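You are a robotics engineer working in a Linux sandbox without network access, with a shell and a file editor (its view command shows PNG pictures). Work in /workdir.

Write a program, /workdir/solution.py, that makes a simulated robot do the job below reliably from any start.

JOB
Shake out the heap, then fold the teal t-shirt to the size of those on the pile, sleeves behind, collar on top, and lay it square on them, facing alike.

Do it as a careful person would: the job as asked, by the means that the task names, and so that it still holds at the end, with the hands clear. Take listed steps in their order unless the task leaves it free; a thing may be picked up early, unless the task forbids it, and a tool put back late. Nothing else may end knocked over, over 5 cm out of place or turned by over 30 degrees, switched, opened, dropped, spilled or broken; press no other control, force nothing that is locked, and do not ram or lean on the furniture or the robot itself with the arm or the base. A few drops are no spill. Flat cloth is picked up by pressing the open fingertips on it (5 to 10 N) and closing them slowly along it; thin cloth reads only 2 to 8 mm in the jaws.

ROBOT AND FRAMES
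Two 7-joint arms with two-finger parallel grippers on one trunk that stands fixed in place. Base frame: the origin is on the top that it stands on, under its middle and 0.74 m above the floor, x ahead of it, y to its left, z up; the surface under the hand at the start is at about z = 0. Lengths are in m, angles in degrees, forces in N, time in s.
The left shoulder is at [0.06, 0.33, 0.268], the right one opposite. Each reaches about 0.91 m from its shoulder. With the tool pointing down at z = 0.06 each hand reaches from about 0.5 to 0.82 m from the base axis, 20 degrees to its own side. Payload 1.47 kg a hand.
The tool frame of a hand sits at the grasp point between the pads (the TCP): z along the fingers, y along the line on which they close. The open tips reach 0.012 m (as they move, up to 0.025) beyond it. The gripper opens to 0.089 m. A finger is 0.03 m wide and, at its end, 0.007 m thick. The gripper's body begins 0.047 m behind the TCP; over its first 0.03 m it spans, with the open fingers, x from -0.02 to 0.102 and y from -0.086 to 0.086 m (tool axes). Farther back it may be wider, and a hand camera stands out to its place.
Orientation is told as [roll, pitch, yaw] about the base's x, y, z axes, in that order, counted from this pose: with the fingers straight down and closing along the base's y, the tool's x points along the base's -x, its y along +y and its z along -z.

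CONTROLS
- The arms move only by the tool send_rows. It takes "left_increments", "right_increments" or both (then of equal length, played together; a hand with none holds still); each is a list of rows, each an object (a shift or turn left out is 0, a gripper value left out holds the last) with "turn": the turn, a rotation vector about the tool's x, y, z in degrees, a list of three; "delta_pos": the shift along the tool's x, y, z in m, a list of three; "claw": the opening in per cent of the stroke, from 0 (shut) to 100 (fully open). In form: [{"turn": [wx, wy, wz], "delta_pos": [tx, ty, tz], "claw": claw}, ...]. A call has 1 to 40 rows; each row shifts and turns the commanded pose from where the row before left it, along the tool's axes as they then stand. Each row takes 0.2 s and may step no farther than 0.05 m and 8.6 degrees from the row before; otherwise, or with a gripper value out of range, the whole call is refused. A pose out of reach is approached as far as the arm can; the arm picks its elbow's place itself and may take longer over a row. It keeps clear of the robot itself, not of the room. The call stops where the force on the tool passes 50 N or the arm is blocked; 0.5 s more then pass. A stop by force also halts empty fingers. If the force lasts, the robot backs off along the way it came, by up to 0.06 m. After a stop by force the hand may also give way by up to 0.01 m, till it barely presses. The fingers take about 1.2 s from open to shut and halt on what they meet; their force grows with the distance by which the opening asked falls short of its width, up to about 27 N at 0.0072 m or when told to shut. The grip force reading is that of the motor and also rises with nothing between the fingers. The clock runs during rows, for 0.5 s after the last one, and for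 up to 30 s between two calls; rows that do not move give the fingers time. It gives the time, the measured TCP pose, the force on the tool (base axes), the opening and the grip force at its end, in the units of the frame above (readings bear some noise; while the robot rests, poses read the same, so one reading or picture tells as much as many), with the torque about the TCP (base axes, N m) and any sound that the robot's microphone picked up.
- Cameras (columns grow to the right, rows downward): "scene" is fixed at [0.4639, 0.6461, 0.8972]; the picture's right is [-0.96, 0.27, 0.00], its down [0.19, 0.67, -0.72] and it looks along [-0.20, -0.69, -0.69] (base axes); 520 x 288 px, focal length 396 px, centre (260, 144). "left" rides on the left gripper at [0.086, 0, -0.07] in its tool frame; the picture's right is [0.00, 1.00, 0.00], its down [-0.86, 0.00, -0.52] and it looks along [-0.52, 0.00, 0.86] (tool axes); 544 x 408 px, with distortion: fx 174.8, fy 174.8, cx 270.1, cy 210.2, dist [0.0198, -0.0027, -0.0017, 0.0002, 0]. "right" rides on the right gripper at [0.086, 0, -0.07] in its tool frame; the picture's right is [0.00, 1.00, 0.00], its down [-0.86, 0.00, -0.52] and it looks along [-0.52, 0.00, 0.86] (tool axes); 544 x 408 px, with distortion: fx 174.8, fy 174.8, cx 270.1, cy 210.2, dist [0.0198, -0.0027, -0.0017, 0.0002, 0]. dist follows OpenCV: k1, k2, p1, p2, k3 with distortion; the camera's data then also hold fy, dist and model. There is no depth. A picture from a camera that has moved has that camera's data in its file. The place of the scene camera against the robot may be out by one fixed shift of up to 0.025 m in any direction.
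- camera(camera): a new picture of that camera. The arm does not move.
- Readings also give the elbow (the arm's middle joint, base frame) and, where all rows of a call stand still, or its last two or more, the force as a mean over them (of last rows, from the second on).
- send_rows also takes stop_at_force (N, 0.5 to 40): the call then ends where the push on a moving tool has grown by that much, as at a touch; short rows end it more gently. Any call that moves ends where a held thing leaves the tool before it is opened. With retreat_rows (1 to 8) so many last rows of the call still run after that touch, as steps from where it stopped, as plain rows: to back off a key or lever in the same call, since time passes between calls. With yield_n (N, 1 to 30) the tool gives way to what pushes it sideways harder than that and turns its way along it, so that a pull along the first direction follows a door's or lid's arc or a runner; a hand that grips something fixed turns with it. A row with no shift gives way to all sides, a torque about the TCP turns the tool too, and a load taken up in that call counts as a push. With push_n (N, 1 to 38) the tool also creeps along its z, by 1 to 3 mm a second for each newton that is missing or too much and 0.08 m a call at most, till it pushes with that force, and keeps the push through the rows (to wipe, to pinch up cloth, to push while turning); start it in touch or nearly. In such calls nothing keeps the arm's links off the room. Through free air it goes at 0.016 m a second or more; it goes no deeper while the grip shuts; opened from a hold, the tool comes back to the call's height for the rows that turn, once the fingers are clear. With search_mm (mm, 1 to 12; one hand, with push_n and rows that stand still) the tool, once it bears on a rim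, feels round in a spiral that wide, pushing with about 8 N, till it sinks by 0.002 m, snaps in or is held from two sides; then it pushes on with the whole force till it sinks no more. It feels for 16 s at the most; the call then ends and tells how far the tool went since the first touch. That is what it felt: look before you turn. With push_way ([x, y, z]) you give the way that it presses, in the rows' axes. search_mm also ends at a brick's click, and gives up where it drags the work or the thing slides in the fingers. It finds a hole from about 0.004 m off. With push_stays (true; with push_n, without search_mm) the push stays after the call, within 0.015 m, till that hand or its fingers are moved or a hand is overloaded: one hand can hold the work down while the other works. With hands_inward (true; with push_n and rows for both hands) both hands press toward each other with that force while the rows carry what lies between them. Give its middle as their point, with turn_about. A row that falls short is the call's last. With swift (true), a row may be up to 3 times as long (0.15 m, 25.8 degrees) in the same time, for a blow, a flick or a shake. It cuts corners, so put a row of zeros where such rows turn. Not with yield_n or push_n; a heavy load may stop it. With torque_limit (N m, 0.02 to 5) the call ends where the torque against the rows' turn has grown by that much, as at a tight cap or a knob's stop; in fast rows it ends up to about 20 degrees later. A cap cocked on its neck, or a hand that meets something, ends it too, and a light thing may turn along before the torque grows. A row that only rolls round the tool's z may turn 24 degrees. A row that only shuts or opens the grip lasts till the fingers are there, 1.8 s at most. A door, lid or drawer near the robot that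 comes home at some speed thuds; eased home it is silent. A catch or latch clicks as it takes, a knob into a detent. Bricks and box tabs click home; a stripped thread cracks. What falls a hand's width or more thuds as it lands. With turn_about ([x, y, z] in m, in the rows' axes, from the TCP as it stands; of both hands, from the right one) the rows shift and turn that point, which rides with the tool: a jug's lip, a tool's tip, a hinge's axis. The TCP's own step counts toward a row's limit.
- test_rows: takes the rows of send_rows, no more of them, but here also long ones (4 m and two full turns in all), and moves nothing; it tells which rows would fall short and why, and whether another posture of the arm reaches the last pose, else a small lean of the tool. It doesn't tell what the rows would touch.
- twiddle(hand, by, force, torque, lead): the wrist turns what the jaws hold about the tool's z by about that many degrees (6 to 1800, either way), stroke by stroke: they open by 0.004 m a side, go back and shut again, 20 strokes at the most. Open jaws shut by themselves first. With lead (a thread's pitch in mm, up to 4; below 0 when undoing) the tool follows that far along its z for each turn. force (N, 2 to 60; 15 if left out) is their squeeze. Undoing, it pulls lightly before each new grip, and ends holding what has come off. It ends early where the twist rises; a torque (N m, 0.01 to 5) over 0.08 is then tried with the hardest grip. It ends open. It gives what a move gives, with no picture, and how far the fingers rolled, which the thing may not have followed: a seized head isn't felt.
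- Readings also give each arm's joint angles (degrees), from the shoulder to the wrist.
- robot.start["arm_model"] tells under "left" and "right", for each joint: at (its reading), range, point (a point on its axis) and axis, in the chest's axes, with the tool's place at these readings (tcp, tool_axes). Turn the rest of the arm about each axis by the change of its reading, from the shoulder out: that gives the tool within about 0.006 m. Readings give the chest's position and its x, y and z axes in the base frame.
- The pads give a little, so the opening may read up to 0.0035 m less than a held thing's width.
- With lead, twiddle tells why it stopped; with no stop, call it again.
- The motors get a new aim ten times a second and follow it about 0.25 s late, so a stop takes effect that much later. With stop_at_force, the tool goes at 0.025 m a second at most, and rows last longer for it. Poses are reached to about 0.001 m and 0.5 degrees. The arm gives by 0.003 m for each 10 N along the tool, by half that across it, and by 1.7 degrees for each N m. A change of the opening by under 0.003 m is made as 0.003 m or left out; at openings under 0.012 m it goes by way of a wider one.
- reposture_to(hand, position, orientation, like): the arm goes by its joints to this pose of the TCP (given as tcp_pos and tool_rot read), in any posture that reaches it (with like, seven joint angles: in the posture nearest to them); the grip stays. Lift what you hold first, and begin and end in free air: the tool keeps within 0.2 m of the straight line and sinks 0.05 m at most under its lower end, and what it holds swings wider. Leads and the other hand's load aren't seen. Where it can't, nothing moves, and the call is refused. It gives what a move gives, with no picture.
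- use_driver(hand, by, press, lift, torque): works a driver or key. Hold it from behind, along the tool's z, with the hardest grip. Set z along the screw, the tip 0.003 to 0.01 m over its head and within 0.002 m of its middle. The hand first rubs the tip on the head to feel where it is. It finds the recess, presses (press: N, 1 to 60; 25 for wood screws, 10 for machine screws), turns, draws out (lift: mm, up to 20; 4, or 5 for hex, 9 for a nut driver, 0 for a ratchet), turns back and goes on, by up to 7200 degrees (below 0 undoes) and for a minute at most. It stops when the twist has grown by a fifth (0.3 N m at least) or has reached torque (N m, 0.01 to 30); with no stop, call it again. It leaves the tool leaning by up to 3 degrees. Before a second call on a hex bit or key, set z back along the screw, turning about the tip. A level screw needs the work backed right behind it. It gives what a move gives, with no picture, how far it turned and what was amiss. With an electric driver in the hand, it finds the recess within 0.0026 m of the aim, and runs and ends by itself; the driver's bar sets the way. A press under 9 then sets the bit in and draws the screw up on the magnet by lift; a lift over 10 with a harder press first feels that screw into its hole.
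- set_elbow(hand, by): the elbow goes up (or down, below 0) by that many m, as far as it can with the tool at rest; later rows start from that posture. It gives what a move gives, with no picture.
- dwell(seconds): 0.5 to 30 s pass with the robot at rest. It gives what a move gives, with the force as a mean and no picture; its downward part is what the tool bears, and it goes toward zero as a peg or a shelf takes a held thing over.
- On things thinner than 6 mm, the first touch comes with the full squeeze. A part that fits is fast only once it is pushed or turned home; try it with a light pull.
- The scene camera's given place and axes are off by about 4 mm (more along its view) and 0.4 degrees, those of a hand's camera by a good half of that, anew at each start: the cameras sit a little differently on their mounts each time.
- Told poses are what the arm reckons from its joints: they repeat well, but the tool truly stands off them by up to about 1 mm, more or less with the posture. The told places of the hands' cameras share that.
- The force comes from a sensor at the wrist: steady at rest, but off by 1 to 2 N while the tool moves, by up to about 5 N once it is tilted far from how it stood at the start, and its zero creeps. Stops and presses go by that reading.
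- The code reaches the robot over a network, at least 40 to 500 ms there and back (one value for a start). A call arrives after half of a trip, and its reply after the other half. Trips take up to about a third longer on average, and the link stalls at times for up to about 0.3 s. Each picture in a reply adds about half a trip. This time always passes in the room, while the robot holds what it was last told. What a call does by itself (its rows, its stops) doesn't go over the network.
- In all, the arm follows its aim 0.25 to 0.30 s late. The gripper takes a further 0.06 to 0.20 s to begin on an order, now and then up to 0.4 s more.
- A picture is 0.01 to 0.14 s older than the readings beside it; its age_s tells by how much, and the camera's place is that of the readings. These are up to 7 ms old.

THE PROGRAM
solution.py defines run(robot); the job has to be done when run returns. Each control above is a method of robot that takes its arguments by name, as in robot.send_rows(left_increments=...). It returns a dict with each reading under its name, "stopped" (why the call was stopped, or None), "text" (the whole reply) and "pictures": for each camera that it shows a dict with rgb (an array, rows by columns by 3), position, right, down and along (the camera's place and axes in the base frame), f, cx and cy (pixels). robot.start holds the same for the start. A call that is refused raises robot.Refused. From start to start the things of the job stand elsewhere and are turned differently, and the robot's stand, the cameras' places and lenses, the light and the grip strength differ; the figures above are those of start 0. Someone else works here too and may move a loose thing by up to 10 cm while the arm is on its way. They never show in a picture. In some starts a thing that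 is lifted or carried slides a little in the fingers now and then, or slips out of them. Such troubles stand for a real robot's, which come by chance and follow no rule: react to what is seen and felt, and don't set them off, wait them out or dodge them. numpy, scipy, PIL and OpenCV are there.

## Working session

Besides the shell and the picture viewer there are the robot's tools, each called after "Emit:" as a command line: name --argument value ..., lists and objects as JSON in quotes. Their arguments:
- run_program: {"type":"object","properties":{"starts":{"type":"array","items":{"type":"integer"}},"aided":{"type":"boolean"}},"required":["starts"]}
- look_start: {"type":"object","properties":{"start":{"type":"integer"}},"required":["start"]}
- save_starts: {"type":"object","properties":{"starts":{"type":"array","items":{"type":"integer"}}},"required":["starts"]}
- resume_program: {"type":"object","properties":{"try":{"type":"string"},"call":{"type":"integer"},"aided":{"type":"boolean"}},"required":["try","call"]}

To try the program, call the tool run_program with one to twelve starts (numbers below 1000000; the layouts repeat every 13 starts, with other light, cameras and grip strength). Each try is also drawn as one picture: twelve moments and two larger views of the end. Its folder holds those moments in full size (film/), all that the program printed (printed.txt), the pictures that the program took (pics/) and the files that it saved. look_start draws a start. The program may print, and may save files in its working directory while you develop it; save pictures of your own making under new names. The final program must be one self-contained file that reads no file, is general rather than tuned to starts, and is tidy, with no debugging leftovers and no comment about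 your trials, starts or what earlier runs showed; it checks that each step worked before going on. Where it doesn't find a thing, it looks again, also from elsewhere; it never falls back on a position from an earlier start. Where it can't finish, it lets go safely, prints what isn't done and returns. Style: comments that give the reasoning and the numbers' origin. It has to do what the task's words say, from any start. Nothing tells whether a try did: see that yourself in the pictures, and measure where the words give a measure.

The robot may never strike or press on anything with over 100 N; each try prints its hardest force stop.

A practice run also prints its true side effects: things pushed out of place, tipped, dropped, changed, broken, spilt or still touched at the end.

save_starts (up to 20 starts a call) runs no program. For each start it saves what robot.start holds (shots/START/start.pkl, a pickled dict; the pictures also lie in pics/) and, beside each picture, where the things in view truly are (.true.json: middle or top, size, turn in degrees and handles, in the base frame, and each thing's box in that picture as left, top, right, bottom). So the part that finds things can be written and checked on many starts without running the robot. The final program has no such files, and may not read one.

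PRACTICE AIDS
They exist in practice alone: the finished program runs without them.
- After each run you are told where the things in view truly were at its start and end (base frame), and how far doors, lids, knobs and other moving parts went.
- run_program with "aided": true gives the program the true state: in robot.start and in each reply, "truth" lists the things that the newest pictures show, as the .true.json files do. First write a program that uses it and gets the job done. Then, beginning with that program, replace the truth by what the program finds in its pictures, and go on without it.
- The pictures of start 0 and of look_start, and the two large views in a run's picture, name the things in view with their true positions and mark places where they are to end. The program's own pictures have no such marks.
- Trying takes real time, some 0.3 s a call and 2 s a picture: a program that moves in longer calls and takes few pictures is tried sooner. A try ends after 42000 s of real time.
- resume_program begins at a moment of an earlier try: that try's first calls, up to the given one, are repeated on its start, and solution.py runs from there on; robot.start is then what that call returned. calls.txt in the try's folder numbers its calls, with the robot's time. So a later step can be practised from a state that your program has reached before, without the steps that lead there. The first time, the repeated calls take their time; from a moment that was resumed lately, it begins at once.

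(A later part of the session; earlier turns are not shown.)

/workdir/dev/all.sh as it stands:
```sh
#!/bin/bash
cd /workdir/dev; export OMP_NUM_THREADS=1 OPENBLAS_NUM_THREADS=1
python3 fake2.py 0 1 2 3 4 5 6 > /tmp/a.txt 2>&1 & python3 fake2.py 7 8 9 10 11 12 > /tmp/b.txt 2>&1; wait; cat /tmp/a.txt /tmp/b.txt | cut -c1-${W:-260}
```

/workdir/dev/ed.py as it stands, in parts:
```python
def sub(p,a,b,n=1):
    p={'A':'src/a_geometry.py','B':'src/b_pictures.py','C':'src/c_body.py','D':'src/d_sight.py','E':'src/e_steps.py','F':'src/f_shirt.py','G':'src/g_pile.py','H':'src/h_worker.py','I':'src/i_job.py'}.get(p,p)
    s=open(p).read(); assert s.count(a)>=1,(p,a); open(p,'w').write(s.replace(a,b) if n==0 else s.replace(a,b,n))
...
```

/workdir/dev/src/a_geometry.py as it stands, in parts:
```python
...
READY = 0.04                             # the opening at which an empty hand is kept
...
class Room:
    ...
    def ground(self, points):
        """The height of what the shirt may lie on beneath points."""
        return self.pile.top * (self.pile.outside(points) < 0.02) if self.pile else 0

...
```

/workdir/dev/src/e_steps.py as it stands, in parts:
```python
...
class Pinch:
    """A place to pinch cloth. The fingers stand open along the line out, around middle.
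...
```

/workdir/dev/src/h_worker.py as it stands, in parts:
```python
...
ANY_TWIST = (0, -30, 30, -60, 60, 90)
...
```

```bash
cd /workdir/dev; cat src/i_job.py
```

```text
# ---------------------------------------------------------------- the job

BEND = 0.0075       # the cloth that the bend of a crease takes up
TAPER = 0.003       # by which each crease runs inward toward the hem, so that the hem stays hidden
RIDGE = 0.07        # the height of a ridge that is gathered twice with the whole stroke
PATIENCE = 1400     # the time till which a poor fold is done anew; one attempt takes about 450 s


class Job(Worker):
    """Shakes the shirt out, lays it flat, folds its sides under, and halves it on the way to the pile.

    Each stage first looks whether the stage before has worked, then does its part, and returns
    the next stage."""

    def __init__(self, robot):
        super().__init__(robot)
        self.turnings = 0        # since the shirt was last shaken out
        self.setbacks = 0
        # Once the shirt has been laid down by one side: the ways to its hem and to its other side.
        self.to_hem, self.to_free = None, -self.room.ahead
        self.creased = False     # whether it was then held along a crease

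    # ---- shaking out

    def hang(self, cloth, tips):
        """The left hand lifts the shirt by one of tips, shakes it, and trails it along the table."""
        middle = self.middle_run()

        def option(tip, beyond):
            grasp, out = cloth.tip_near(tip, self.inset())
            pinch = Pinch(grasp, across(out), READY, twists=ANY_TWIST, surface=0.006)
            # The shirt is 0.5 m long from corner to corner.
            top = self.spot(0.17, middle + beyond, 0.5)

            def to(point, choices=HIGH_LEANS, weight=0.2):
                return through([point], 0, (-90, 0, 90), choices, weight)

            return pinch, {"left": [
                pinch.approach(),
                through([above(0.7 * grasp + 0.3 * self.room.place(0.17, middle), 0.22)], 0, (-50, 0, 50), HIGH_LEANS, 0.3),
                to(self.spot(0.17, middle, 0.42)), to(top), Step([[top - [0, 0, 0.11], top] * 3]),
                to(self.spot(0.16, middle - 0.05, 0.27)), to(self.spot(0.15, middle - 0.29, 0.03), LOW_LEANS, 0.5)]}

        pinch, plan = self.first_with_room((option(tip, beyond) for tip in tips for beyond in (0.2, 0.14)),
                                           "lifting the shirt")
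        self.take(plan, {"left": pinch})
        self.carry(plan.legs[1:4], speed=0.35)
        self.shake(plan.legs[4])
        note("hung")
        self.carry(plan.legs[5:], speed=0.3)
        note("trailed")

    def shake_out(self, cloth):
        """Hangs the shirt from one end after another, and spreads it between the last two.

        What trails farthest behind the hand is a sleeve or a corner of the hem. Spread between a
        sleeve and the opposite corner, the shirt shows its collar and one whole side."""
        self.turnings, self.to_hem = 0, None
        # Tips at the wall are those that were held last time, and one that gave trouble is passed over.
        tips = sorted(cloth.sharpest(), key=lambda tip: self.room.depth(tip) < 0.14)[self.setbacks % 3:]
        for _ in range(4):
            if not self.body.holding:
                self.hang(cloth, tips)
            cloth = self.find_shirt((0.03, 0.3))
            if cloth is None:
                break
            end = cloth.farthest(-self.room.left)
            # From a true end it trails 0.37 m or more.
            length = np.linalg.norm(end - self.body.aim["left"][:2])
            note("length", length=length)
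            if length > 0.36:
                grasp, out = cloth.tip_near(end, self.inset())
                try:
                    self.spread({"right": Pinch(grasp, across(out), twists=ANY_TWIST, surface=0.005)}, 0.47, Lay(0.3))
                    return self.flatten
                except Missed:
                    self.misses += 1
                    self.release(["right"])
            else:
                tips = sorted(cloth.sharpest(), key=lambda tip: self.room.run(tip) < self.room.run(end) - 0.06)
                self.release()
        raise Failure("the shirt stays tangled")

    def spread(self, pinches, widest, lay, turns=None):
        """Both hands lift the shirt, pull it taut (widest apart at most), shake it and lay it down.

        turns gives a hand a turn of its own on the way."""
        body, room = self.body, self.room
        held = {h: pinches[h].point if h in pinches else body.aim[h][:2] for h in HANDS}
        width = min(widest, np.linalg.norm(held["left"] - held["right"]))
        turns = {h: wrap(heading(room.left) - heading(held["left"] - held["right"]) + (turns or {}).get(h, 0))
                 for h in HANDS}
        twists, high = (-35, 0, 35), lay.hanging + 0.035

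        def place(hand, width, middle, depth, z):
            return self.spot(depth, middle + SIDES[hand] * width / 2, z)

        def laying(hand, width, middle, front):
            at, depth = partial(place, hand, width, middle), lay.held_at(front)
            first, second, last = ([at(*point) for point in stretch] for stretch in lay.way(front))
            return [Step([[at(depth, high)]]), Step([[at(depth - 0.06 * lay.toward, high - 0.01), at(depth, high)] * 2]),
                    Step([first]), through(second, turns[hand], twists, HIGH_LEANS, 0.7, lay.pitch / 2 * room.ahead),
                    through(last, turns[hand], (-20, 0, 20), LOW_LEANS, 4, lay.pitch * room.ahead)]

        def lifting(hand, middle, front):
            top = place(hand, width, middle, lay.held_at(front), high)
            return [pinches[hand].approach() if hand in pinches else STAY,
                    through([above(0.6 * held[hand] + 0.4 * top[:2], 0.2)], 0.4 * turns[hand], twists, HIGH_LEANS, 0.3),
                    through([top], turns[hand], twists, HIGH_LEANS, 0.5),
                    *laying(hand, max(width, widest - 0.04), middle, front)]

        options = ((site, {h: lifting(h, *site) for h in HANDS}) for site in self.sites(lay.front))
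        (middle, front), plan = self.first_with_room(options, "spreading the shirt", body.LEAST_MARGIN)
        self.take(plan, pinches)
        self.carry(plan.legs[1:3], speed=0.3)
        for apart in np.arange(widest, width + 0.005, -0.03):
            plan = body.search({h: [Step([[place(h, apart, middle, lay.held_at(front), high)]])] for h in HANDS})
            if plan.margin >= body.LEAST_MARGIN:
                body.move(plan.legs, speed=0.025, stop_at_force=2.5)
                break
        # Cloth that is laid down stretched would spring back into folds.
        width = np.linalg.norm((body.aim["left"] - body.aim["right"])[:2]) - 0.015
        note("stretched", width=width, site=np.round([middle, front], 3), start=lay.front)
        _, plan = self.first_with_room(((w, {h: laying(h, w, middle, front - less) for h in HANDS})
                                        for w in (width, width - 0.03) for less in (0, 0.03, 0.07)),
                                       "laying the shirt down", body.LEAST_MARGIN, -0.002)
        body.go(plan.legs[:1])
        self.shake(plan.legs[1])
        self.carry(plan.legs[2:3], speed=0.03)      # slowly, while the swinging dies down
        note("still", photos=len(pinches) == 2)
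        self.carry(plan.legs[3:], speed=0.16)
        note("spread", lay="%s%+d" % ("tuck" if lay.tuck else "flip", lay.toward), pitch=[round(body.aim[h][4:] @ room.ahead) for h in HANDS])
        self.to_free, self.creased = -lay.toward * room.ahead, False
        self.release()

    def sites(self, front):
        """Runs at which both hands might lay the shirt, each with a depth as near to front as may be."""
        room, middle = self.room, self.middle_run()
        shifts = [0, -0.035] + ([0.035] if middle + 0.3 < room.run(room.pile.corners()).min() else [])
        # The shirt has to stay in front of the post or an arm that stands between the hands.
        columns = [np.zeros(2)] + [arm.base for arm in self.body.arms.values()]
        front = min([front] + [room.depth(c) - 0.085 for c in columns if abs(room.run(c) - middle) < 0.2])
        return [(middle + shift, front - less) for less in (0, 0.02, 0.045, 0.09) for shift in shifts]

    # ---- laying it flat

    def flatten(self):
        """Takes the shirt, however it lies, one step nearer to lying face up with its sides folded under."""
        cloth = self.find_shirt()
        if cloth is None:
            return self.take_off()
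        if self.room.run(cloth.centre) > self.middle_run() + 0.17:
            return self.fetch(cloth)
        self.turnings += 1
        if self.to_hem is not None and cloth.print is not None and cloth.area > 0.075 and self.turnings < 9:
            sheet = Sheet(cloth, self.to_hem, self.to_free)
            note("sheet", cloth=cloth, frame=sheet.frame, **sheet.faults())
            if max(sheet.faults().values()) < 1:
                return self.fold_side(sheet)
        match = cloth.match(self.to_free)
        parts = match.parts
        note("match", cloth=cloth, match=match)
        face_up = cloth.print is not None
        # The outline meets a tangle's rim by up to 0.46; a true match shows its collar, and its
        # sleeve or else its side.
        known = (match.score > 0.48 and (parts["collar"] + parts["sleeve"] > 1.05 or cloth.area > OUTLINE.OPEN_AREA)
                 or cloth.area > 0.088 and parts["collar"] > 0.7 and parts["side"] > 0.55)
        # Spread by one side it covers 0.08 square metres or more, unless a part is caught in a fold.
        usable = cloth.area > (0.062 if self.to_hem is None else 0.079) and (match.score > 0.42 if face_up else known)
        if usable and self.turnings < 8:
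            return self.smooth(cloth, match, face_up)
        hem = cloth.hem() if self.turnings < 3 else None
        return self.shake_out(cloth) if hem is None else self.spread_by_hem(cloth, hem)

    def spread_by_hem(self, cloth, ends):
        """Hung from both ends of its hem, the shirt falls open, though its sleeves droop."""
        left, right = sorted(ends, key=self.room.run)
        along = unit(right - left)
        self.spread({hand: Pinch(cloth.nearest(end - 0.025 * SIDES[hand] * along, self.inset() - 0.002), across(along),
                                 twists=(0, -20, 20, -40, 40), surface=0.005) for hand, end in zip(HANDS, (left, right))},
                    0.3, Lay(OUTLINE.LENGTH - 0.03, -1))
        self.turnings, self.to_hem, self.to_free = 2, None, -self.room.left
        return self.flatten

    def smooth(self, cloth, match, face_up):
        """Hung from one shoulder and the hem's corner below it, the shirt has no part that could
        droop, so it can be laid down flat, and face up."""
        frame = match.frame
        tip = cloth.nearest(frame.at(match.side * (OUTLINE.HALF_WIDTH + 0.03), OUTLINE.LENGTH + 0.04))
        # Where the hem lies folded over on top, the fingers catch that flap, which runs mirrored.
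        crease = cloth.flap_on_top(match)
        down = frame.down if crease is None else mirrored(frame.down, crease)
        note("flap", top=crease is not None)
        hem = Pinch(cloth.tip_near(tip, self.inset() - 0.003)[0], across(down), twists=(0, -20, 20, -40, 40), surface=0.005)
        # A sleeve that will lie on top must not cover the print, so its shoulder is taken farther out.
        # The hem's flap would stay hooked over the line between the hands, if that passed beneath it.
        x, at_hem = 0.14 if crease is not None else 0.115 if face_up else 0.125, self.hand_toward(frame.down)
        outward = np.sign(match.side * frame.side @ self.room.ahead)
        shoulder = Pinch(self.shoulder(cloth, frame, match.side * x), frame.side, twists=(0, -15, 15))
        self.spread({at_hem: hem, OTHER[at_hem]: shoulder}, 0.37,
                    Lay(OUTLINE.HALF_SPAN + x, outward if face_up else -outward, face_up),
                    {at_hem: heading(frame.down) - heading(down)})
        self.to_hem = -SIDES[at_hem] * self.room.left
        return self.flatten

    def hand_toward(self, way):
        return "left" if way @ self.room.left > 0 else "right"

    def shoulder(self, cloth, frame, x):
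        edge = cloth.edge(frame.at(x, OUTLINE.top_edge(x)), -frame.down, 0.03)
        return cloth.nearest(edge + (self.inset() + 0.003) * frame.down, 0.016)

    # ---- folding

    def strip_width(self):
        """The width to fold to: each crease eases by 0.01 m as the shirt is carried and smoothed."""
        return self.room.pile.width - 0.021

    def fold_side(self, sheet):
        """Takes the flat shirt by both ends of a crease, and folds the side beyond it under."""
        cloth, frame, side, corner = sheet.cloth, sheet.frame, sheet.side, sheet.corner
        at_hem, half = self.hand_toward(frame.down), self.strip_width() / 2
        edge, strays = sheet.crease()
        neck, kite, tip = side * edge.local(np.array([frame.origin, cloth.print, corner.tip]))[:, 0]
        note("crease", strays=strays, neck=neck, kite=kite, tip=tip)

        def pinches(x, hem, **how):
            hem = cloth.edge(hem, frame.down, 0.04) - self.inset() * frame.down
            return {hand: Pinch(place, side * frame.side, twists=(0, -15, 15), **how)
                    for hand, place in ((at_hem, hem), (OTHER[at_hem], self.shoulder(cloth, frame, side * x)))}

        hem = corner.tip - (OUTLINE.HALF_WIDTH - half - BEND + TAPER) * corner.out
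        in_place = abs(neck - half) < 0.016 and abs(kite - half) < 0.02 and tip > 2 * half + 0.02
        if self.creased and strays < 0.012 and in_place:
            # The second crease makes up for half of the first one's error; the rest shifts the collar.
            x = (3 * half - neck) / 2 + BEND
            too_wide = side * edge.local(hem)[0] - (neck + x - 2 * TAPER)
            self.tuck(pinches(x, hem - max(too_wide, too_wide / 2) * corner.out, one_sided=1), neck + x)
            return self.stack
        self.spread(pinches(half + BEND, hem), 0.38,
                    Lay(OUTLINE.HALF_SPAN + half + BEND, np.sign(self.to_free @ self.room.ahead), True))
        self.creased = True
        note("first crease")
        return self.flatten

    def tuck(self, pinches, width):
        """Swings the shirt's middle up about its first crease, till the second side hangs free, and
        lays it back on that side."""
        along = unit(pinches["left"].point - pinches["right"].point)
        out = across(along) * np.sign(across(along) @ self.to_free)
        # The first crease has to stay on the table, and the middle leans a little over the hanging side.
        high, back = width - 0.016, width - 0.046

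        def steps(hand):
            # The hands draw apart by a few millimetres, so that the crease between them is straight.
            start = pinches[hand].point - 0.004 * SIDES[hand] * along
            way = [(0.35 * back, 0.65 * high, 0, 0.5), (back, high, 0, 0.5), (0.055, 0.06, -15, 1), (-0.005, 0.014, -30, 4)]
            return [pinches[hand].approach()] + [
                through([above(start - gone * out, z)], 0, (0, -15, 15), LOW_LEANS, weight, pitch * out)
                for gone, z, pitch, weight in way]

        _, plan = self.first_with_room([(0, {h: steps(h) for h in HANDS})], "folding the second side")
        self.take(plan, pinches)
        self.carry(plan.legs[1:3], speed=0.14)
        note("raised", photos=True)
        self.carry(plan.legs[3:], speed=0.12)
        note("spread", lay="second", pitch=[round(self.body.aim[h][4:] @ out) for h in HANDS])
        self.to_free, self.creased = -self.to_free, False
        self.release()

    def unfold(self, cloth):
        """Lifts a badly folded strip by the ends of its first crease, so that it falls open again."""
        room, out = self.room, self.to_free
        tips = {h: cloth.farthest(unit(out - side * room.left)) for h, side in SIDES.items()}
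        self.spread({h: Pinch(cloth.nearest(tip, self.inset()), out, twists=(0, -15, 15), surface=0.005)
                     for h, tip in tips.items()},
                    0.38, Lay(OUTLINE.HALF_SPAN + self.strip_width() / 2 - 0.01, np.sign(out @ room.ahead), True))
        self.turnings = 2
        return self.flatten

    def stack(self):
        """Lifts the strip by its middle, which folds the hem behind, and lays it on the pile."""
        depth = self.room.depth(self.body.aim["left"][:2] + 0.11 * self.to_free)
        cloth = self.find_shirt((depth - 0.13, depth + 0.13), 0.03, 0.009)
        if cloth is None or cloth.print is None:
            return self.flatten
        strip = Strip(cloth, self.to_hem)
        note("measure", width=strip.width, length=strip.length, uneven=strip.uneven, collar=strip.collar)
        if strip.length < 0.38 or strip.width > 0.25:
            return self.flatten
        # In a strip that is too wide, the sleeves do not reach the middle, where they have to be held.
        faults = [abs(strip.width - self.strip_width() + 0.003), strip.uneven, OUTLINE.LENGTH + 0.005 - strip.length,
                  0.025 if strip.collar is None else abs(strip.collar[0])]
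        if max(faults) > (0.018 if self.body.clock() < PATIENCE else 0.03):
            return self.unfold(cloth)
        # The upper half has to cover the hem.
        self.to_pile(strip.frame, max(self.find_pile().length + 0.003, strip.length / 2))
        return self.tidy

    # ---- onto the pile, and off it again

    def round_base(self, hand, start, end):
        """Three places on the way from start to end that keep hanging cloth off the arm's own base."""
        base = self.body.arms[hand].base
        away = np.linspace(start, end, 5)[1:-1] - base
        return base + away * np.maximum(1, 0.25 / np.linalg.norm(away, axis=1))[:, None]

    def way_to_pile(self, hand, turn, start, fold):
        """Steps that lift the shirt at start, lay it on the pile from its collar to its fold, and leave it."""
        pile, hanging = self.room.pile, fold - RIDGE
        onward, high = pile.frame.down, pile.top + hanging + 0.045
        # The bend of the fold takes up 0.015 m.
        end = pile.frame.at(0, (pile.length - fold + 0.015) / 2 + hanging)
        # The shirt is drawn along for the last bit, which pulls its lower half straight.
        over = end - (hanging + 0.015) * onward
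        via = self.round_base(hand, start, over)

        def to(points, z, share, pitch, weight):
            way = direction(heading(onward) + (share - 1) * turn)
            choices = pitches(way, range(-60, 31, 15), (-20, -8, 0, 8, 20))
            # A lean to the side would hang the shirt askew.
            return Step(through([above(p, z) for p in points], share * turn, (0,), choices).choices,
                        weight * (((choices @ way + pitch) / 30) ** 2 + (choices @ across(way) / 7) ** 2))

        # Fingers that point toward the collar bend the hanging shirt so that its sides stay shut.
        return [Step([[above(start, 0.012)]]),
                to([start], hanging / 2, 0, 15, 0.7), to([start], hanging + 0.035, 0, 30, 0.7),
                *(to([place], high - pile.top * (pile.outside(place) > 0.16), share, 30, 0.5)
                  for place, share in zip(via, (0.25, 0.5, 0.75))),
                to([over], high, 1, 45, 5), Step([[above(over, high - 0.03)]]),
                to([(over + end) / 2], pile.top + hanging / 2 + 0.022, 1, 40, 3), to([end], pile.top + 0.025, 1, 35, 3),
                Step([[above(end + RIDGE / 2 * onward, pile.top + 0.015 + RIDGE)]])]

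    def raise_ridge(self, frame, fold):
        """Pinches up a ridge across the strip at fold and leaves it standing; gives its middle.

        A hand at each side keeps it straight, and holds each folded side to the layers above it."""
        def pinch(x, one_sided=0.0):
            return Pinch(frame.at(x, fold), -frame.down, STROKE, one_sided, surface=0.007, easy_tilt=18 if x else 3)

        options = [{h: pinch(x * side) for h, side in SIDES.items()} for x in (0.048, -0.048, 0.06, -0.06)]
        options += [{h: pinch(0, 0.5)} for h in HANDS[::-1]]
        pinches, plan = self.first_with_room(((o, {h: [p.approach()] for h, p in o.items()}) for o in options),
                                             "raising a ridge")
        self.take(plan, pinches)
        note("ridge", gaps=[round(self.body.gap(h) * 1000, 1) for h in pinches], tilts=[round(self.body.aim[h][4:] @ frame.side) for h in pinches], photos=True)
        self.release()
        return np.mean([p.point for p in pinches.values()], 0)

    def to_pile(self, frame, fold):
        """Lifts the strip by a ridge across it at fold, which folds the hem behind, and lays it on the pile.

        The ridge is gathered twice, so that the fingers reach the sleeves beneath it and hold them, too."""
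        body, pile = self.body, self.room.pile
        pinch = Pinch(self.raise_ridge(frame, fold), -frame.down, STROKE, 1, surface=0.009, easy_tilt=3)
        # Tilted fingers would press beside the middle, and miss a sleeve.
        approach = pinch.approach((0, -6, 6, -12, 12, -20, 20))

        def options():
            for hand, arm in body.arms.items():
                # The wrist cannot turn all round, so the longer way may be the only one.
                swing = wrap(heading(pile.middle - arm.base) - heading(pinch.point - arm.base))
                for turn in wrap(heading(pile.frame.down) - heading(frame.down)) + np.array([0, -360, 360]):
                    if abs(turn - swing) < 240 and np.linalg.norm(pile.middle - arm.base) < 0.8:
                        yield hand, {hand: [approach] + self.way_to_pile(hand, turn, pinch.point, fold)}

        hand, plan = self.first_with_room(options(), "carrying the folded shirt", enough=np.inf)
        self.take(plan, {hand: pinch})
        note("gathered", gap=body.gap(hand) * 1000, photos=True)
        self.carry(plan.legs[1:4], speed=0.14)
        note("lifted", photos=True)
        self.carry(plan.legs[4:8], speed=0.2)
        self.carry(plan.legs[8:9], speed=0.025)      # slowly, while the swinging dies down
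        note("over pile", photos=True)
        self.carry(plan.legs[9:-1], speed=0.1)
        note("on pile", photos=True)
        # The ridge swells as the grip eases, and must not stay wedged in the fingers.
        self.release(slack=0.05, depth=RIDGE)

    def rub(self, place, way, opening=READY, shift=(0, 0)):
        """Sets the fingers lightly on the shirt on the pile, opening apart along way, and opens them
        fully while the hand makes shift."""
        # The shirt is 0.02 m thick. Fingers that are to slide it must bear on it from the start.
        surface = self.room.pile.top + (0.012 if any(shift) else 0.02)
        pinch = Pinch(place, way, opening, twists=(0, -15, 15), surface=surface, easy_tilt=10)
        steps = [pinch.approach(), Step([[above(place, surface + 0.07)]])]
        # This is left out where the arms cannot do it, as the next look judges the shirt anyway.
        with suppress(Failure):
            hand, plan = self.first_with_room(((h, {h: steps}) for h in self.hands_for(place)),
                                              "smoothing the shirt", self.body.LEAST_MARGIN)
            self.sweep(plan, {hand: pinch}, STROKE, 5, shift)
            self.body.go([{hand: self.body.aim[hand][None] + [0, 0, 0.085, 0, 0, 0]}], speed=0.12)
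        self.body.grip({h: READY for h in HANDS})

    def stroke(self, packet):
        """Spreads pleats out: across the neck and the chest, and toward the corners of the fold."""
        frame = packet.frame
        for y in (-0.065, -0.005):
            self.rub(frame.at(0, y), frame.side)
        for x in (-0.048, 0.048):
            self.rub(frame.at(x, 0.05), frame.down)
        note("stroked")

    def square_up(self, packet):
        """Slides each half of the shirt on the pile toward its place."""
        pile = self.room.pile
        for y in (-0.045, 0.055):
            place = packet.frame.at(0, y)
            shift = pile.middle + y * pile.frame.down - place
            # The layers shear by about 0.007 m before the lowest one slides.
            if np.linalg.norm(shift) > 0.005:
                self.rub(place, packet.frame.side, STROKE, shift + 0.007 * unit(shift))
        note("nudged")

    def tidy(self):
        """Smooths the shirt on the pile and squares it up. If it is not neat even then, it is folded anew."""
        last_try = self.body.clock() > PATIENCE
        # While there is time, the shirt has to keep well within the limits, as the pictures err a little.
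        allowed = np.interp(self.body.clock(), [PATIENCE / 2, PATIENCE], [0.7, 0.85])
        packet = self.find_packet()
        # One round leaves small pleats behind. A shape that is still far out after it will not come right.
        for rounds, hopeless in enumerate((1.4, allowed + 0.2, allowed + 0.1, 0), 1):
            if rounds > 1 and packet.off_pile() > allowed:
                self.square_up(packet)
                packet = self.find_packet()
            self.stroke(packet)
            packet = self.find_packet()
            if rounds > 1 and packet.worst() < allowed or packet.misshapen() > hopeless and not last_try:
                break
        print(f"On the pile: {packet}.")
        if packet.worst() < (1 if last_try else allowed):
            note("ACCEPTED", photos=True)
            return None
        if last_try:
            raise Unfinished("the shirt lies on the pile, but not neatly")
        return self.take_off

    def take_off(self):
        """Fetches the shirt from the pile: by a part that has slid off, or else by its middle."""
        pile = self.room.pile
        view = TopView(self.room, self.look_down_on(pile.corners(), 1.9)[:1], pile.top)
        parts = view.cloth_parts(pile.outside(view.xy) < 0.025)
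        return self.fetch(Cloth(view, parts[0][0]) if parts else None)

    def fetch(self, cloth):
        """Brings the shirt back between the arms: from where cloth lies, or else from the pile."""
        room, pile = self.room, self.room.pile
        goal = room.place(0.2, self.middle_run() - 0.05)
        places = [pile.middle + 0.03 * (self.misses % 3) * direction(130 * self.misses)] if cloth is None else [
            cloth.nearest(cloth.centre, 0.03), cloth.nearest(goal, 0.03)]

        def option(hand, place):
            pinch = Pinch(place, room.left, READY, twists=ANY_TWIST, surface=0.008 + room.ground(place) + 0.012 * (cloth is None))
            way = [[above(place, 0.28)], [above(p, 0.3) for p in self.round_base(hand, place, goal)]]
            return (hand, pinch), {hand: [pinch.approach()] + [through(w, 0, (-60, 0, 60), HIGH_LEANS, 0.3) for w in way]
                                   + [through([above(goal, 0.08)], 0, (-90, 0, 90), LOW_LEANS, 0.3)]}

        (hand, pinch), plan = self.first_with_room((option(h, p) for p in places for h in HANDS[::-1]), "fetching the shirt")
        self.take(plan, {hand: pinch})
        self.carry(plan.legs[1:])
        note("fetched", photos=True)
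        self.release()
        self.to_hem = None
        return self.flatten

    # ---- from stage to stage

    def begin(self):
        self.body.grip({h: READY for h in HANDS})
        self.find_pile()
        return self.flatten

    def run(self):
        stage = self.begin
        while stage:
            if self.setbacks >= 25 or self.body.clock() > PATIENCE + 700 and stage == self.flatten:
                raise Unfinished("the shirt could not be folded and laid on the pile")
            try:
                stage = stage()
            # A shape that is too odd to be measured counts as a failed step, too.
            except (Failure, self.body.robot.Refused, ValueError, IndexError) as failure:
                note("FAILED", why=failure, at=failure.__traceback__)
                print(f"A step failed at {self.body.clock():.0f} s: {failure}.")
                self.setbacks += 1
                self.let_go()
                if isinstance(failure, Missed):
                    self.misses += 1
                else:
                    self.turnings += 2
                    self.to_hem, self.to_free = None, -self.to_free
                    stage = self.flatten if self.room.pile else self.begin


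def run(robot):
    try:
        Job(robot).run()
    except Unfinished as reason:
        print(f"Not done: {reason}.")
    except (Failure, robot.Refused) as reason:
        print(f"Not done: the shirt does not lie folded on the pile, as {reason}.")
    else:
        print("Done: the shirt lies folded on the pile.")
```

```bash
cd /workdir/dev; python3 - <<'E'
from ed import *
sub('I','''            pinch = Pinch(place, room.left, READY, twists=ANY_TWIST, surface=0.008 + room.ground(place) + 0.012 * (cloth is None))
''','''            surface = room.ground(place) + (0.02 if cloth is None else 0.008)
            pinch = Pinch(place, room.left, READY, twists=ANY_TWIST, surface=surface)
''')
E
cat build.sh; cat fake2.py | head -80; cat ed.py
```

```text
#!/bin/bash
# build.sh exp.py : sources + debug + experiment -> solution.py
cd /workdir/dev; cat src/*.py dbg.py "$@" > ../solution.py
"""dry run of the whole job: kinematics + a paper-folding stand-in for the cloth"""
import sys,os,fake,pickle,time,glob,json,numpy as np,cv2
R=pickle.load(open('/workdir/dev/rooms.pkl','rb'))
PILES=pickle.load(open('/workdir/dev/piles.pkl','rb'))
def dry(i,variant={},verbose=False,shift=(0,0),mirror=int(os.environ.get('M',0)),face=int(os.environ.get('FACE',1))):
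    os.makedirs('/tmp/fk',exist_ok=True); os.chdir('/tmp/fk'); t0=time.process_time()
    G=fake.load(''.join(open('/workdir/dev/'+f).read() for f in ['dbg.py','why.py'])); log=[]; G['print']=lambda *a:log.append(' '.join(map(str,a)))
    G.setdefault('V',{}).update(variant); r=fake.Fake(i,G); room=G['Room'](R[i]['corner'],R[i]['angle']); P=room.place; F=G['Frame']; d=G['direction']
    c,yaw=PILES[i]; c=np.add(c,shift); pf=F(c,-d(yaw+90)); box=lambda f,w,l,y=0:f.at(np.array([-1,1,1,-1])*w/2,np.array([-1,-1,1,1])*l/2+y)
    H=np.array([p[1:] for p in G['Outline'].HALF]); full=np.vstack([H,(H*[-1,1])[::-1]])
    st={'poly':[np.array([c[:2] for c in [t for t in R[i]['T'].values() if t['name']=='teal t-shirt'][0]['corners']])],'sides':0}
    def render(p):
        im=np.full(p['rgb'].shape,150,np.uint8)
        def paint(poly,z,col):
            dense=np.concatenate([np.linspace(poly[k-1],poly[k],8) for k in range(len(poly))]); u,v,_=G['project'](p,np.column_stack([dense,np.full(len(dense),z)]))
            if ((np.column_stack([dense,np.full(len(dense),z)])-p['position'])@p['along']).min()>0.03: cv2.fillPoly(im,[np.clip(np.stack([u,v],1),-3000,3000).round().astype(np.int32)],col)
        paint(box(pf,.224,.27),.008,(150,110,70))
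        for poly in st['poly']: paint(poly,.003,(35,125,115))
        if st.get('print') is not None: paint(box(F(st['print'],[1,0]),.04,.04),.003,(240,150,30))
        for z in (.012,.025,.038): paint(box(pf,.186,.222),z,(35,125,115))
        if not st['poly']: paint(box(F(pf.origin+st['off'],d(G['heading'](pf.down)+500*st['off'])),.184,.224),.07,(40,145,130))
        paint(box(pf,.045,.045,.025),.045 if st['poly'] else .08,(240,150,30))
        return im
    r.render=render; L=G['Logged'](r); note=G['note']
    def hook(tag,**kw):
        b=L.job.body
        mid=L.job.middle_run() if L.job.room.pile else 0
        if tag=='trailed': st['poly']=[np.array([P(p[0],p[1]+mid-.39) for p in[(.14,.1),(.08,.4),(.16,.53),(.22,.4)]])]; st['n']=0; st['print']=None
        HEM=int(os.environ.get('HEM',0))
        if tag=='spread' and HEM and 'hem' not in st:
            m=mirror or (1 if i%2 else -1)
            pts=[(.37,-.15),(.37,.15),(.12,.16),(.05,.24),(.05,-.24),(.12,-.16)] if HEM==1 else [(.05,-.22*m),(.29,-.04*m),(.05,.22*m)]
            st['poly']=[np.array([P(a,mid+b) for a,b in pts])]; st['hem']=st['poly'][0][:2]
        elif tag=='spread' and HEM and st['hem'] is not None:
            st['hem']=None; st['n']=1; f=F((b.aim['left']+b.aim['right'])[:2]/2+.4*room.ahead,d(room.angle+180+3*(mirror or 1))); st['poly']=[f.at(*full.T)]; st['print']=f.at(0,.135) if face else None
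        elif tag=='spread' and HEM and st['n']==1 and not os.environ.get('ALL'): raise SystemExit('ok')
        elif tag=='spread':
            m=mirror or (1 if i%2 else -1); a,e=(b.aim[h][:2] for h in (('left','right') if m==1 else ('right','left')))
            st['n']+=1; up=face or st['n']>1; k=kw['lay']
            if st['n']==1:
                A,E=np.array([-.225*m,.11]),np.array([.14*m,.405]); f=F([0,0],[0,1]); ang=G['heading'](e-a)-G['heading'](f.at(*E)-f.at(*A)); f=F([0,0],d(90+ang)); f=F((a+e)/2-f.at(*(A+E)/2),f.down)
                pts=np.vstack([H[:11]*[m,1],(H[:7]*[-m,1])[::-1]])
            elif k=='second': f=st['f']; pts=full.copy(); pts[:,0]=np.clip(pts[:,0],-.088,.088)
            else:
                g=int(k[4:]); x=.12 if st['n']==2 else .088
                dn=-room.left*m; f=F(a-.05*dn-g*x*room.ahead,dn); pts=full.copy(); pts[:,0]=g*m*np.maximum(g*m*pts[:,0],-x)
            st['poly']=[f.at(*pts.T)]; st['f']=f; st['print']=f.at(0,.135) if up else None
        if tag=='on pile':
            st['poly']=[]; st['print']=None; st['off']=.012
            if os.environ.get('REDO') and not st.get('redone'): st['redone']=1
        if tag=='spread' and kw['lay']=='second' and os.environ.get('REDO') and not st.get('refolded'): st['bad']=.04; st['refolded']=1
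        if tag=='nudged': st['off']/=3
        if tag=='stroked' and st.get('redone')==1: st['bad']=.045; st['redone']=2
        if tag=='fetched': st['poly']=[np.array([P(p[0],p[1]+mid-.39) for p in[(.14,.3),(.08,.4),(.16,.53),(.26,.4)]])]
        if tag=='FAILED': raise SystemExit(str(kw['why']))
        kw.pop('view',None) if tag!='bad pile' else 0; note(tag,**kw)
    G['note']=hook; G['Cloth'].hem=lambda c:st.get('hem'); G['collar_place']=lambda v,f:np.array([st.pop('bad',0),.01])
    try: L.job=G['Job'](L); L.job.run(); res='ok'
    except (G['Failure'],G['Unfinished'],SystemExit) as f: res='ok' if str(f)=='ok' else 'FAIL '+str(f)
    plans=[l.split('what=')[1].replace('margin=','').replace('cost=','').split(' cpu')[0].split() for l in log if l.startswith('    plan')]
    c=[p for p in plans if p[0]=='carrying']; plans=[p for p in plans if p[0]!='carrying' and p[1]!='look' and (p[0]=='smoothing' or not os.environ.get('END'))]+sorted(c,key=lambda p:float(p[-1]))[:3]
    print(i,res,'t',L.clock,'rep',getattr(r,'reposts',0),'cpu',round(time.process_time()-t0),' '.join('%s:%d/%d'%((p[0] if len(p[0])>3 else p[1])[:4],float(p[-2])*1000,float(p[-1])) for p in plans),flush=True)
    print('    ',[l.split('leans=')[1].replace(' ','') for l in log if 'leans=' in l][:1]) if os.environ.get('SITE') else 0
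    if os.environ.get('PK'): print('\n'.join([l for l in log if l.startswith(('On the','A step'))][-3:]))
    if verbose: print('\n'.join(log))
    elif res!='ok': print('\n'.join([l for l in log if 'WHY' in l][-2:])[:700])
if __name__=='__main__':
    var=eval('dict(%s)'%os.environ.get('V',''))
    D={'VARIANTS':{}}
    if os.environ.get('VF'): exec(open(os.environ['VF']).read(),D)
    for i in map(int,sys.argv[1:]): dry(i,{**var,**D['VARIANTS'].get(i,{})},os.environ.get('VERB'))
def sub(p,a,b,n=1):
    p={'A':'src/a_geometry.py','B':'src/b_pictures.py','C':'src/c_body.py','D':'src/d_sight.py','E':'src/e_steps.py','F':'src/f_shirt.py','G':'src/g_pile.py','H':'src/h_worker.py','I':'src/i_job.py'}.get(p,p)
    s=open(p).read(); assert s.count(a)>=1,(p,a); open(p,'w').write(s.replace(a,b) if n==0 else s.replace(a,b,n))
def between(p,a,b,new):
    import glob; p=glob.glob('src/%s_*.py'%p.lower())[0] if len(p)==1 else p
    s=open(p).read(); i=s.index(a); j=s.index(b,i) if b else len(s); open(p,'w').write(s[:i]+new+s[j:])
```

```bash
cd /workdir/dev; cat src/h_worker.py; cat fake.py
```

```text
# ---------------------------------------------------------------- looking, taking and letting go

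SIDES = {"left": -1, "right": 1}           # which way each hand lies along the table
ANY_TWIST = (0, -30, 30, -60, 60, 90)


def note(*args, **more):
    pass


class Worker:
    """What all steps of the job are made of."""

    def __init__(self, robot):
        self.room, reading = survey(robot)
        self.body = Body(robot, self.room, reading)
        self.eyes = Eyes(self.body)
        self.misses = 0

    def spot(self, depth, run, z):
        return above(self.room.place(depth, run), z)

    def area(self, depths, runs):
        return np.array([self.room.place(d, r) for d in np.linspace(*depths, 5) for r in np.linspace(*runs, 7)])

    def middle_run(self):
        """Where the shirt is worked on: between the arms, as far as the pile allows."""
        between = np.mean([self.room.run(arm.base) for arm in self.body.arms.values()])
        return np.clip(min(between, self.room.run(self.room.pile.corners()).min() - 0.25), 0.33, 0.47)

    def hands_for(self, place):
        """The hands, the nearer one first."""
        return sorted(HANDS, key=lambda hand: np.linalg.norm(place - self.body.arms[hand].base))

    def look(self, areas, roam=0.09):
        """Pictures of an area for each hand, from at most roam beside its middle."""
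        steps = {h: [self.eyes.viewpoints(h, points, roam)] for h, points in areas.items()}
        self.body.begin(self.body.plan(steps, "a look"))
        return [self.eyes.shot(h) for h in areas]

    def halves(self, attempt):
        """The table's halves, to be looked at from another place at each attempt."""
        depths = [(0.1, 0.55), (0.02, 0.35), (0.25, 0.6)][attempt]
        return {"left": self.area(depths, (0.1, 0.55)), "right": self.area(depths, (0.62, 1.08))}

    def find_shirt(self, depths=(0.02, 0.45), roam=0.09, height=0.004):
        """The shirt as it lies beside the pile, or None. Where it is not seen whole, the free hands
        look from elsewhere."""
        middle = self.middle_run()
        areas = {h: self.area(depths, (middle - side * 0.09, middle + side * 0.28)) for h, side in SIDES.items()}
        for attempt in range(3):
            shots = self.look({h: a for h, a in areas.items() if h not in self.body.holding}, roam)
            view = TopView(self.room, shots, height)
            parts = [mask for mask, wood in view.cloth_parts(self.room.pile.hides(view)) if wood < 0.2]
            areas, roam = self.halves(attempt), 0.09
            if parts:
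                cloth = Cloth(view, parts[0])
                around = ndimage.binary_dilation(cloth.mask, iterations=3) & ~cloth.mask
                note("view", view=view, cloth=cloth, seen=view.seen[around].mean())
                if view.seen[around].mean() > (0.6 if self.body.holding else 0.97) or attempt == 2:
                    return cloth
                some = cloth.points[::len(cloth.points) // 30]
                areas = {h: some + 0.08 * (1 + attempt) * side * -self.room.left for h, side in SIDES.items()}
        return None

    def find_pile(self):
        """Measures the pile from above, searching the table for it where need be."""
        corners = self.room.pile.corners() if self.room.pile else None
        for attempt in range(3):
            if corners is None:
                view = TopView(self.room, self.look(self.halves(attempt)), 0.04)
                on_wood = [mask for mask, wood in view.cloth_parts() if wood > 0.2]
                if not on_wood:
                    continue
                corners = cv2.boxPoints(cv2.minAreaRect(view.xy[on_wood[0]].astype(np.float32)))
            try:
                self.room.pile = Pile(self.room, self.look_down_on(corners, 1.45))
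                note("pile", pile=self.room.pile)
                return self.room.pile
            except Failure as failure:
                note("no pile", why=failure)
                corners = None
        raise Failure("the pile was not found")

    def find_packet(self):
        """The shirt as it lies folded on the pile, from a wider view if the first does not show it."""
        corners = self.room.pile.corners()
        with suppress(Failure):
            return Packet(self.room, self.look_down_on(corners, 1.6))
        return Packet(self.room, self.look_down_on(corners, 1.9))

    def look_down_on(self, corners, scale):
        """Pictures of a rectangle enlarged by scale: from straight above, and from a little aside."""
        body, middle = self.body, corners.mean(0)
        rim = np.vstack(np.linspace(corners, np.roll(corners, 1, 0), 4)) - middle
        points = middle + np.vstack([rim * size for size in np.linspace(scale - 0.3, scale, 3)])
        hand, plan = self.first_with_room(((h, {h: [self.eyes.viewpoints(h, points, roam, 120)]})
                                           for roam in (0.025, 0.05) for h in self.hands_for(middle)), "a look at the pile")
        body.begin(plan)
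        shots = [self.eyes.shot(hand)]
        plan = body.plan({hand: [self.eyes.sidestep(hand, middle + np.vstack([0.3 * rim, 0.7 * rim]))]}, "a second look")
        body.begin(plan)
        body.go(plan.legs, rest=1)
        return shots + [self.eyes.shot(hand)]

    def inset(self):
        """How far within an edge to pinch: half the opening and a little, more after a miss."""
        return 0.021 + 0.004 * (self.misses % 3)

    def sweep(self, plan, pinches, opening, force, shift=(0, 0)):
        """Goes to the pinches with which plan begins, presses the fingertips on the cloth with force,
        and moves them slowly along it to opening, while the hand makes shift."""
        body = self.body
        body.begin(plan)
        if any(p.opening > 0.06 for p in pinches.values()):
            body.grip({h: p.opening for h, p in pinches.items()})
        body.go(plan.legs[:1], {h: p.opening for h, p in pinches.items()})
        rows = max(7, int(max(abs(p.opening - opening) for p in pinches.values()) / 0.004) - 2)
        # Some rows pass till the fingers bear on the cloth, more on a thick packet. Rows that stand
        # still would each wait for the fingers, so the hand rubs to and fro by a millimetre.
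        done = np.concatenate([np.zeros(6 if opening else 3), np.linspace(0, 1, rows), np.ones(2)])
        rub = 0.0006 * (-1) ** np.arange(len(done))
        # The hand makes up for the fingers' swing, a row later as they follow later.
        late = np.concatenate([[0], done[:-1]])
        paths = {}
        for hand, pinch in pinches.items():
            closing = pose_axes(body.aim[hand])[:2, 1]
            inward = -closing * np.sign(closing @ pinch.out)
            paths[hand] = body.aim[hand] + np.outer(done, [*shift, 0, 0, 0, 0])
            paths[hand][:, :2] += np.outer(late * pinch.reach, inward) + np.outer(rub, across(inward))
            gaps = pinch.opening + late * (opening - pinch.opening)
            paths[hand][:, 2] += 0.85 * (shortening(pinch.opening) - shortening(gaps))
            body.taken_at[hand] = body.aim[hand]
        body.send(paths, {h: p.opening + done * (opening - p.opening) for h, p in pinches.items()}, push_n=force)

    def take(self, plan, pinches):
        """Makes the pinches with which plan begins."""
        self.sweep(plan, pinches, 0, 8)
        self.body.holding |= set(pinches)
        if any(self.body.gap(h) > 0.012 for h in pinches):
            self.body.grip({h: 0 for h in pinches})
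        self.check_hold(Missed)
        self.misses = 0

    def check_hold(self, failure=Failure):
        # Empty jaws read 0, and a single sheet pinched double 1.6 mm.
        for hand in self.body.holding:
            if self.body.gap(hand) < 0.0006:
                raise failure(f"the {hand} hand holds no cloth")

    def carry(self, legs, **options):
        self.body.go(legs, **options)
        self.check_hold()

    def shake(self, leg):
        """Plays each of a leg's waypoints as one swift row."""
        stopped = self.body.send({h: np.vstack([way, way[-1]]) for h, way in leg.items()}, swift=True)
        if stopped:
            raise Failure(stopped)
        self.check_hold()

    def retreat(self, hand, depth):
        """A step that draws the fingers back out of the cloth by depth, and up. Where there is no room
        behind them, they go more steeply."""
        tip, along = self.body.aim[hand][:3], pose_axes(self.body.aim[hand])[:, 2]
        ways, costs = [], []
        for steeper, shift, z in product((0, 0.5, 1), leans(0.03, 0.06), (CLEAR, CLEAR + 0.06)):
            back = tip + depth * unit((steeper - 1) * along + [0, 0, steeper])
            ways.append([back, above(back[:2] + shift, max(back[2], z))])
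            costs.append(30 * steeper + 20 * (np.linalg.norm(shift) - z))
        return Step(ways, costs)

    def release(self, hands=HANDS, slack=0.018, depth=0.03):
        """Opens the hands that hold by slack, and takes them clear of cloth that reaches depth into them."""
        body = self.body
        hands = sorted(body.holding & set(hands))
        if not hands:
            return
        # Fingers that opened wide at once would shove the cloth.
        body.grip({h: min(body.gap(h), 0.022) + slack for h in hands})
        body.holding -= set(hands)
        if body.move(body.search({h: [self.retreat(h, depth)] for h in hands}).legs):
            body.move([{h: body.aim[h][None] + [0, 0, 0.07, 0, 0, 0] for h in hands}])
        body.grip({h: READY for h in hands})

    def let_go(self):
        """Lowers whatever is held onto the free part of the table, and opens the hands."""
        body = self.body
        self.release([h for h in HANDS if body.gap(h) < 0.0006])
        raised = [h for h in HANDS if h in body.holding and body.aim[h][2] > 0.12]
        for depth in (0.18, 0.28) if raised else ():
            plan = body.search({h: [through([self.spot(depth, np.clip(self.room.run(body.aim[h]), 0.2, 0.58), 0.08)],
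                                            0, range(-120, 121, 60), LOW_LEANS, 0.1)] for h in raised})
            if plan.margin >= body.LEAST_MARGIN:
                with suppress(Failure):
                    body.begin(plan)
                    body.go(plan.legs)
                    break
        self.release()

    def first_with_room(self, options, what, enough=0.008, least=Body.LEAST_MARGIN):
        """The first of options (pairs of a label and steps) that leaves enough room, or else the
        cheapest; gives its label and plan."""
        found = []
        for label, steps in options:
            plan = self.body.search(steps)
            note("plan", what=what, margin=plan.margin, cost=plan.cost)
            if plan.margin >= enough:
                return label, plan
            if plan.margin >= least:
                found.append((label, plan))
        if not found:
            raise Failure(f"the arms have no room for {what}")
        return min(found, key=lambda f: f[1].cost)
"""kinematic stand-in for the robot (no cloth)"""
import pickle,sys,numpy as np
sys.path.insert(0,'/workdir/dev')
class Fake:
    class Refused(Exception): pass
    def __init__(s,i,G):
        s.G=G; s.start=pickle.load(open(f'/workdir/shots/{i}/start.pkl','rb')); s.state={k:v for k,v in s.start.items() if k not in('pictures',)}
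        s.arms={h:G['Arm'](s.start['arm_model'][h],np.array(s.start['chest position'])) for h in G['HANDS']}
        s.q={h:s.arms[h].at.copy() for h in s.arms}; s.clock=0; s.render=None
    def send_rows(s,**kw):
        Rot=s.G['Rotation']; n=0
        for h in s.arms:
            rows=kw.get(h+'_increments')
            if not rows: continue
            if 'stop_at_force' in kw: rows=rows[:4]
            n=len(rows); assert n<=40
            p,R,_,_=s.arms[h].forward(s.q[h][None]); R=R[0]; p=p[0]-.025*R[:,2]; P=[]; k=3 if kw.get('swift') else 1
            for r in rows:
                assert np.linalg.norm(r['delta_pos'])<=0.05*k+1e-9,r; assert np.linalg.norm(r['turn'])<=8.6*k,r
                p=p+R@r['delta_pos']; R=R@Rot.from_rotvec(r['turn'],degrees=True).as_matrix(); P.append(s.G['pose_from'](p+.025*R[:,2],R))
                if 'claw' in r: s.state[h+'_finger_gap']=max(0.004,r['claw']*0.00089)
            q,_=s.arms[h].follow(s.q[h],np.array(P+P[-1:])[None]); s.q[h]=q[0,-1]; s.read(h)
        s.clock+=0.2*n+0.6; s.state['clock']=round(s.clock,1)
        return {**s.state,'pictures':{}}
    def read(s,h):
            Rot=s.G['Rotation']
            p,R,_,_=s.arms[h].forward(s.q[h][None])
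            s.state[h+'_tcp_pos']=(p[0]-.025*R[0][:,2]).round(4).tolist(); s.state[h+'_tool_rot']=Rot.from_matrix(R[0]@s.G['TOOL_DOWN']).as_euler('xyz',degrees=True).round(2).tolist(); s.state[h+'_joint angles']=np.degrees(s.q[h]).round(1).tolist()
    def reposture_to(s,hand,position,orientation,like):
        s.clock+=.7+np.abs(np.degrees(s.q[hand])-like).max()/50; s.q[hand]=np.radians(like); s.read(hand); s.state['clock']=round(s.clock,1); s.reposts=getattr(s,'reposts',0)+1
        return {**s.state,'pictures':{}}
    def camera(s,camera):
        p=dict(s.start['pictures'][camera])
        if camera!='scene':
            t,R,_,_=s.arms[camera].forward(s.q[camera][None]); t,R=t[0],R[0]
            p.update(position=t+R@[0.086,0,-0.095],right=R@[0,1,0],down=R@[-0.856,0,-0.517],along=R@[-0.517,0,0.856])
        if s.render: p['rgb']=s.render(p)
        return {'pictures':{camera:p},'stopped':None}
def load(extra=''):
    import glob
    G={}; exec(compile(''.join(open(f).read() for f in sorted(glob.glob('/workdir/dev/src/*.py')))+extra,'src','exec'),G); return G
def painter(G,polys):
    import cv2
    def render(p):
        im=np.full(p['rgb'].shape,150,np.uint8)
        for poly in polys():
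            poly=np.asarray(poly); dense=np.concatenate([np.linspace(poly[i-1],poly[i],12) for i in range(len(poly))])
            u,v,_=G['project'](p,np.column_stack([dense,np.full(len(dense),.003)]))
            cv2.fillPoly(im,[np.clip(np.stack([u,v],1),-3000,3000).astype(np.int32)],(35,125,115))
        return im
    return render
```

```bash
cd /workdir/dev; PK=1 W=70 ./all.sh | grep -v '^On the' ; REDO=1 W=40 ./all.sh | tr '\n' '|'; python3 final.py; grep -n "def survey" -A32 ../solution.py
```

```text
0 ok t 300.3 rep 55 cpu 18 lift:26/6 spre:8/18 layi:11/10 spre:13/28 l
1 ok t 304.1 rep 61 cpu 17 lift:30/8 spre:16/8 layi:16/5 spre:17/31 la
2 ok t 303.3 rep 50 cpu 17 lift:12/11 spre:9/18 layi:9/10 spre:17/26 l
3 ok t 292.3 rep 52 cpu 16 lift:16/14 spre:14/22 layi:14/9 spre:13/29 
4 ok t 315.7 rep 60 cpu 17 lift:9/36 spre:6/21 layi:21/12 spre:13/28 l
5 ok t 329.8 rep 82 cpu 27 lift:26/6 spre:3/12 layi:3/8 spre:5/28 layi
6 ok t 286.7 rep 51 cpu 18 lift:15/10 spre:9/25 layi:15/11 spre:13/34 
7 ok t 290.0 rep 56 cpu 18 lift:21/13 spre:6/16 layi:6/12 spre:14/24 l
8 ok t 293.6 rep 51 cpu 17 lift:25/14 spre:11/18 layi:11/11 spre:18/22
9 ok t 295.9 rep 53 cpu 17 lift:19/21 spre:19/15 layi:6/7 spre:13/27 l
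10 ok t 294.6 rep 53 cpu 20 lift:6/23 lift:6/22 lift:15/16 spre:12/21 
11 ok t 294.4 rep 50 cpu 16 lift:18/12 spre:4/24 layi:11/14 spre:13/34
12 ok t 289.6 rep 51 cpu 17 lift:16/15 spre:5/26 layi:5/16 spre:3/30 l
0 ok t 641.2 rep 124 cpu 42 lift:26/6 sp|1 ok t 629.2 rep 124 cpu 40 lift:30/8 sp|2 ok t 618.4 rep 108 cpu 42 lift:12/11 s|3 ok t 620.6 rep 114 cpu 40 lift:16/14 s|4 ok t 661.6 rep 126 cpu 41 lift:9/36 sp|5 ok t 670.4 rep 153 cpu 60 lift:26/6 sp|6 ok t 622.4 rep 113 cpu 42 lift:15/10 s|7 ok t 604.2 rep 108 cpu 42 lift:21/13 s|8 ok t 614.5 rep 109 cpu 40 lift:25/14 s|9 ok t 622.1 rep 111 cpu 41 lift:19/21 s|10 ok t 612.1 rep 109 cpu 45 lift:6/23 l|11 ok t 626.2 rep 109 cpu 39 lift:18/12 |12 ok t 625.6 rep 117 cpu 43 lift:16/15 |2188 lines
376:def survey(robot):
377-    """The room, and the robot's readings once it is found."""
378-    reading, pictures = dict(robot.start), [robot.start["pictures"][h] for h in HANDS]
379-    for turn in (8, -16):
380-        with suppress(Failure):
381-            return find_room(pictures), reading
382-        # While the room is unknown, the only safe way to another view is to turn the hands on the spot.
383-        rows = [{"turn": [0, 0, turn]}] * 3
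384-        reading.update(robot.send_rows(left_increments=rows, right_increments=rows))
385-        pictures = [robot.camera(camera=h)["pictures"][h] for h in HANDS]
386-    return find_room(pictures), reading
387-
388-
389-# ---------------------------------------------------------------- moving the arms
390-
391-def subdivide(waypoints, step, turn):
392-    """Poses along waypoints (... by m by 6), at most step m and turn degrees apart.
393-
394-    All leading entries share the number of poses, so that two hands stay in time."""
395-    legs = np.diff(waypoints, axis=-2)
396-    need = np.maximum(np.linalg.norm(legs[..., :3], axis=-1) / step,
397-                      (np.abs(legs[..., 3]) + np.linalg.norm(legs[..., 4:], axis=-1)) / turn)
398-    counts = np.ceil(need.reshape(-1, need.shape[-1]).max(0) - 1e-6).astype(int)
399-    counts[-1] = max(counts[-1], 1)
400-    return np.concatenate([waypoints[..., i, None, :] + legs[..., i, None, :] * (np.arange(1, n + 1) / n)[:, None]
401-                           for i, n in enumerate(counts) if n], axis=-2)
402-
403-
404-def nearest(balls_a, balls_b):
405-    """Least gap between two arms' balls; leading axes broadcast."""
406-    squares = ((balls_a ** 2).sum(-1)[..., :, None] + (balls_b ** 2).sum(-1)[..., None, :]
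407-               - 2 * balls_a @ balls_b.swapaxes(-1, -2))
408-    return (np.sqrt(np.maximum(squares, 0)) - Arm.WIDE_RADII[:, None] - Arm.WIDE_RADII).min((-1, -2))
```

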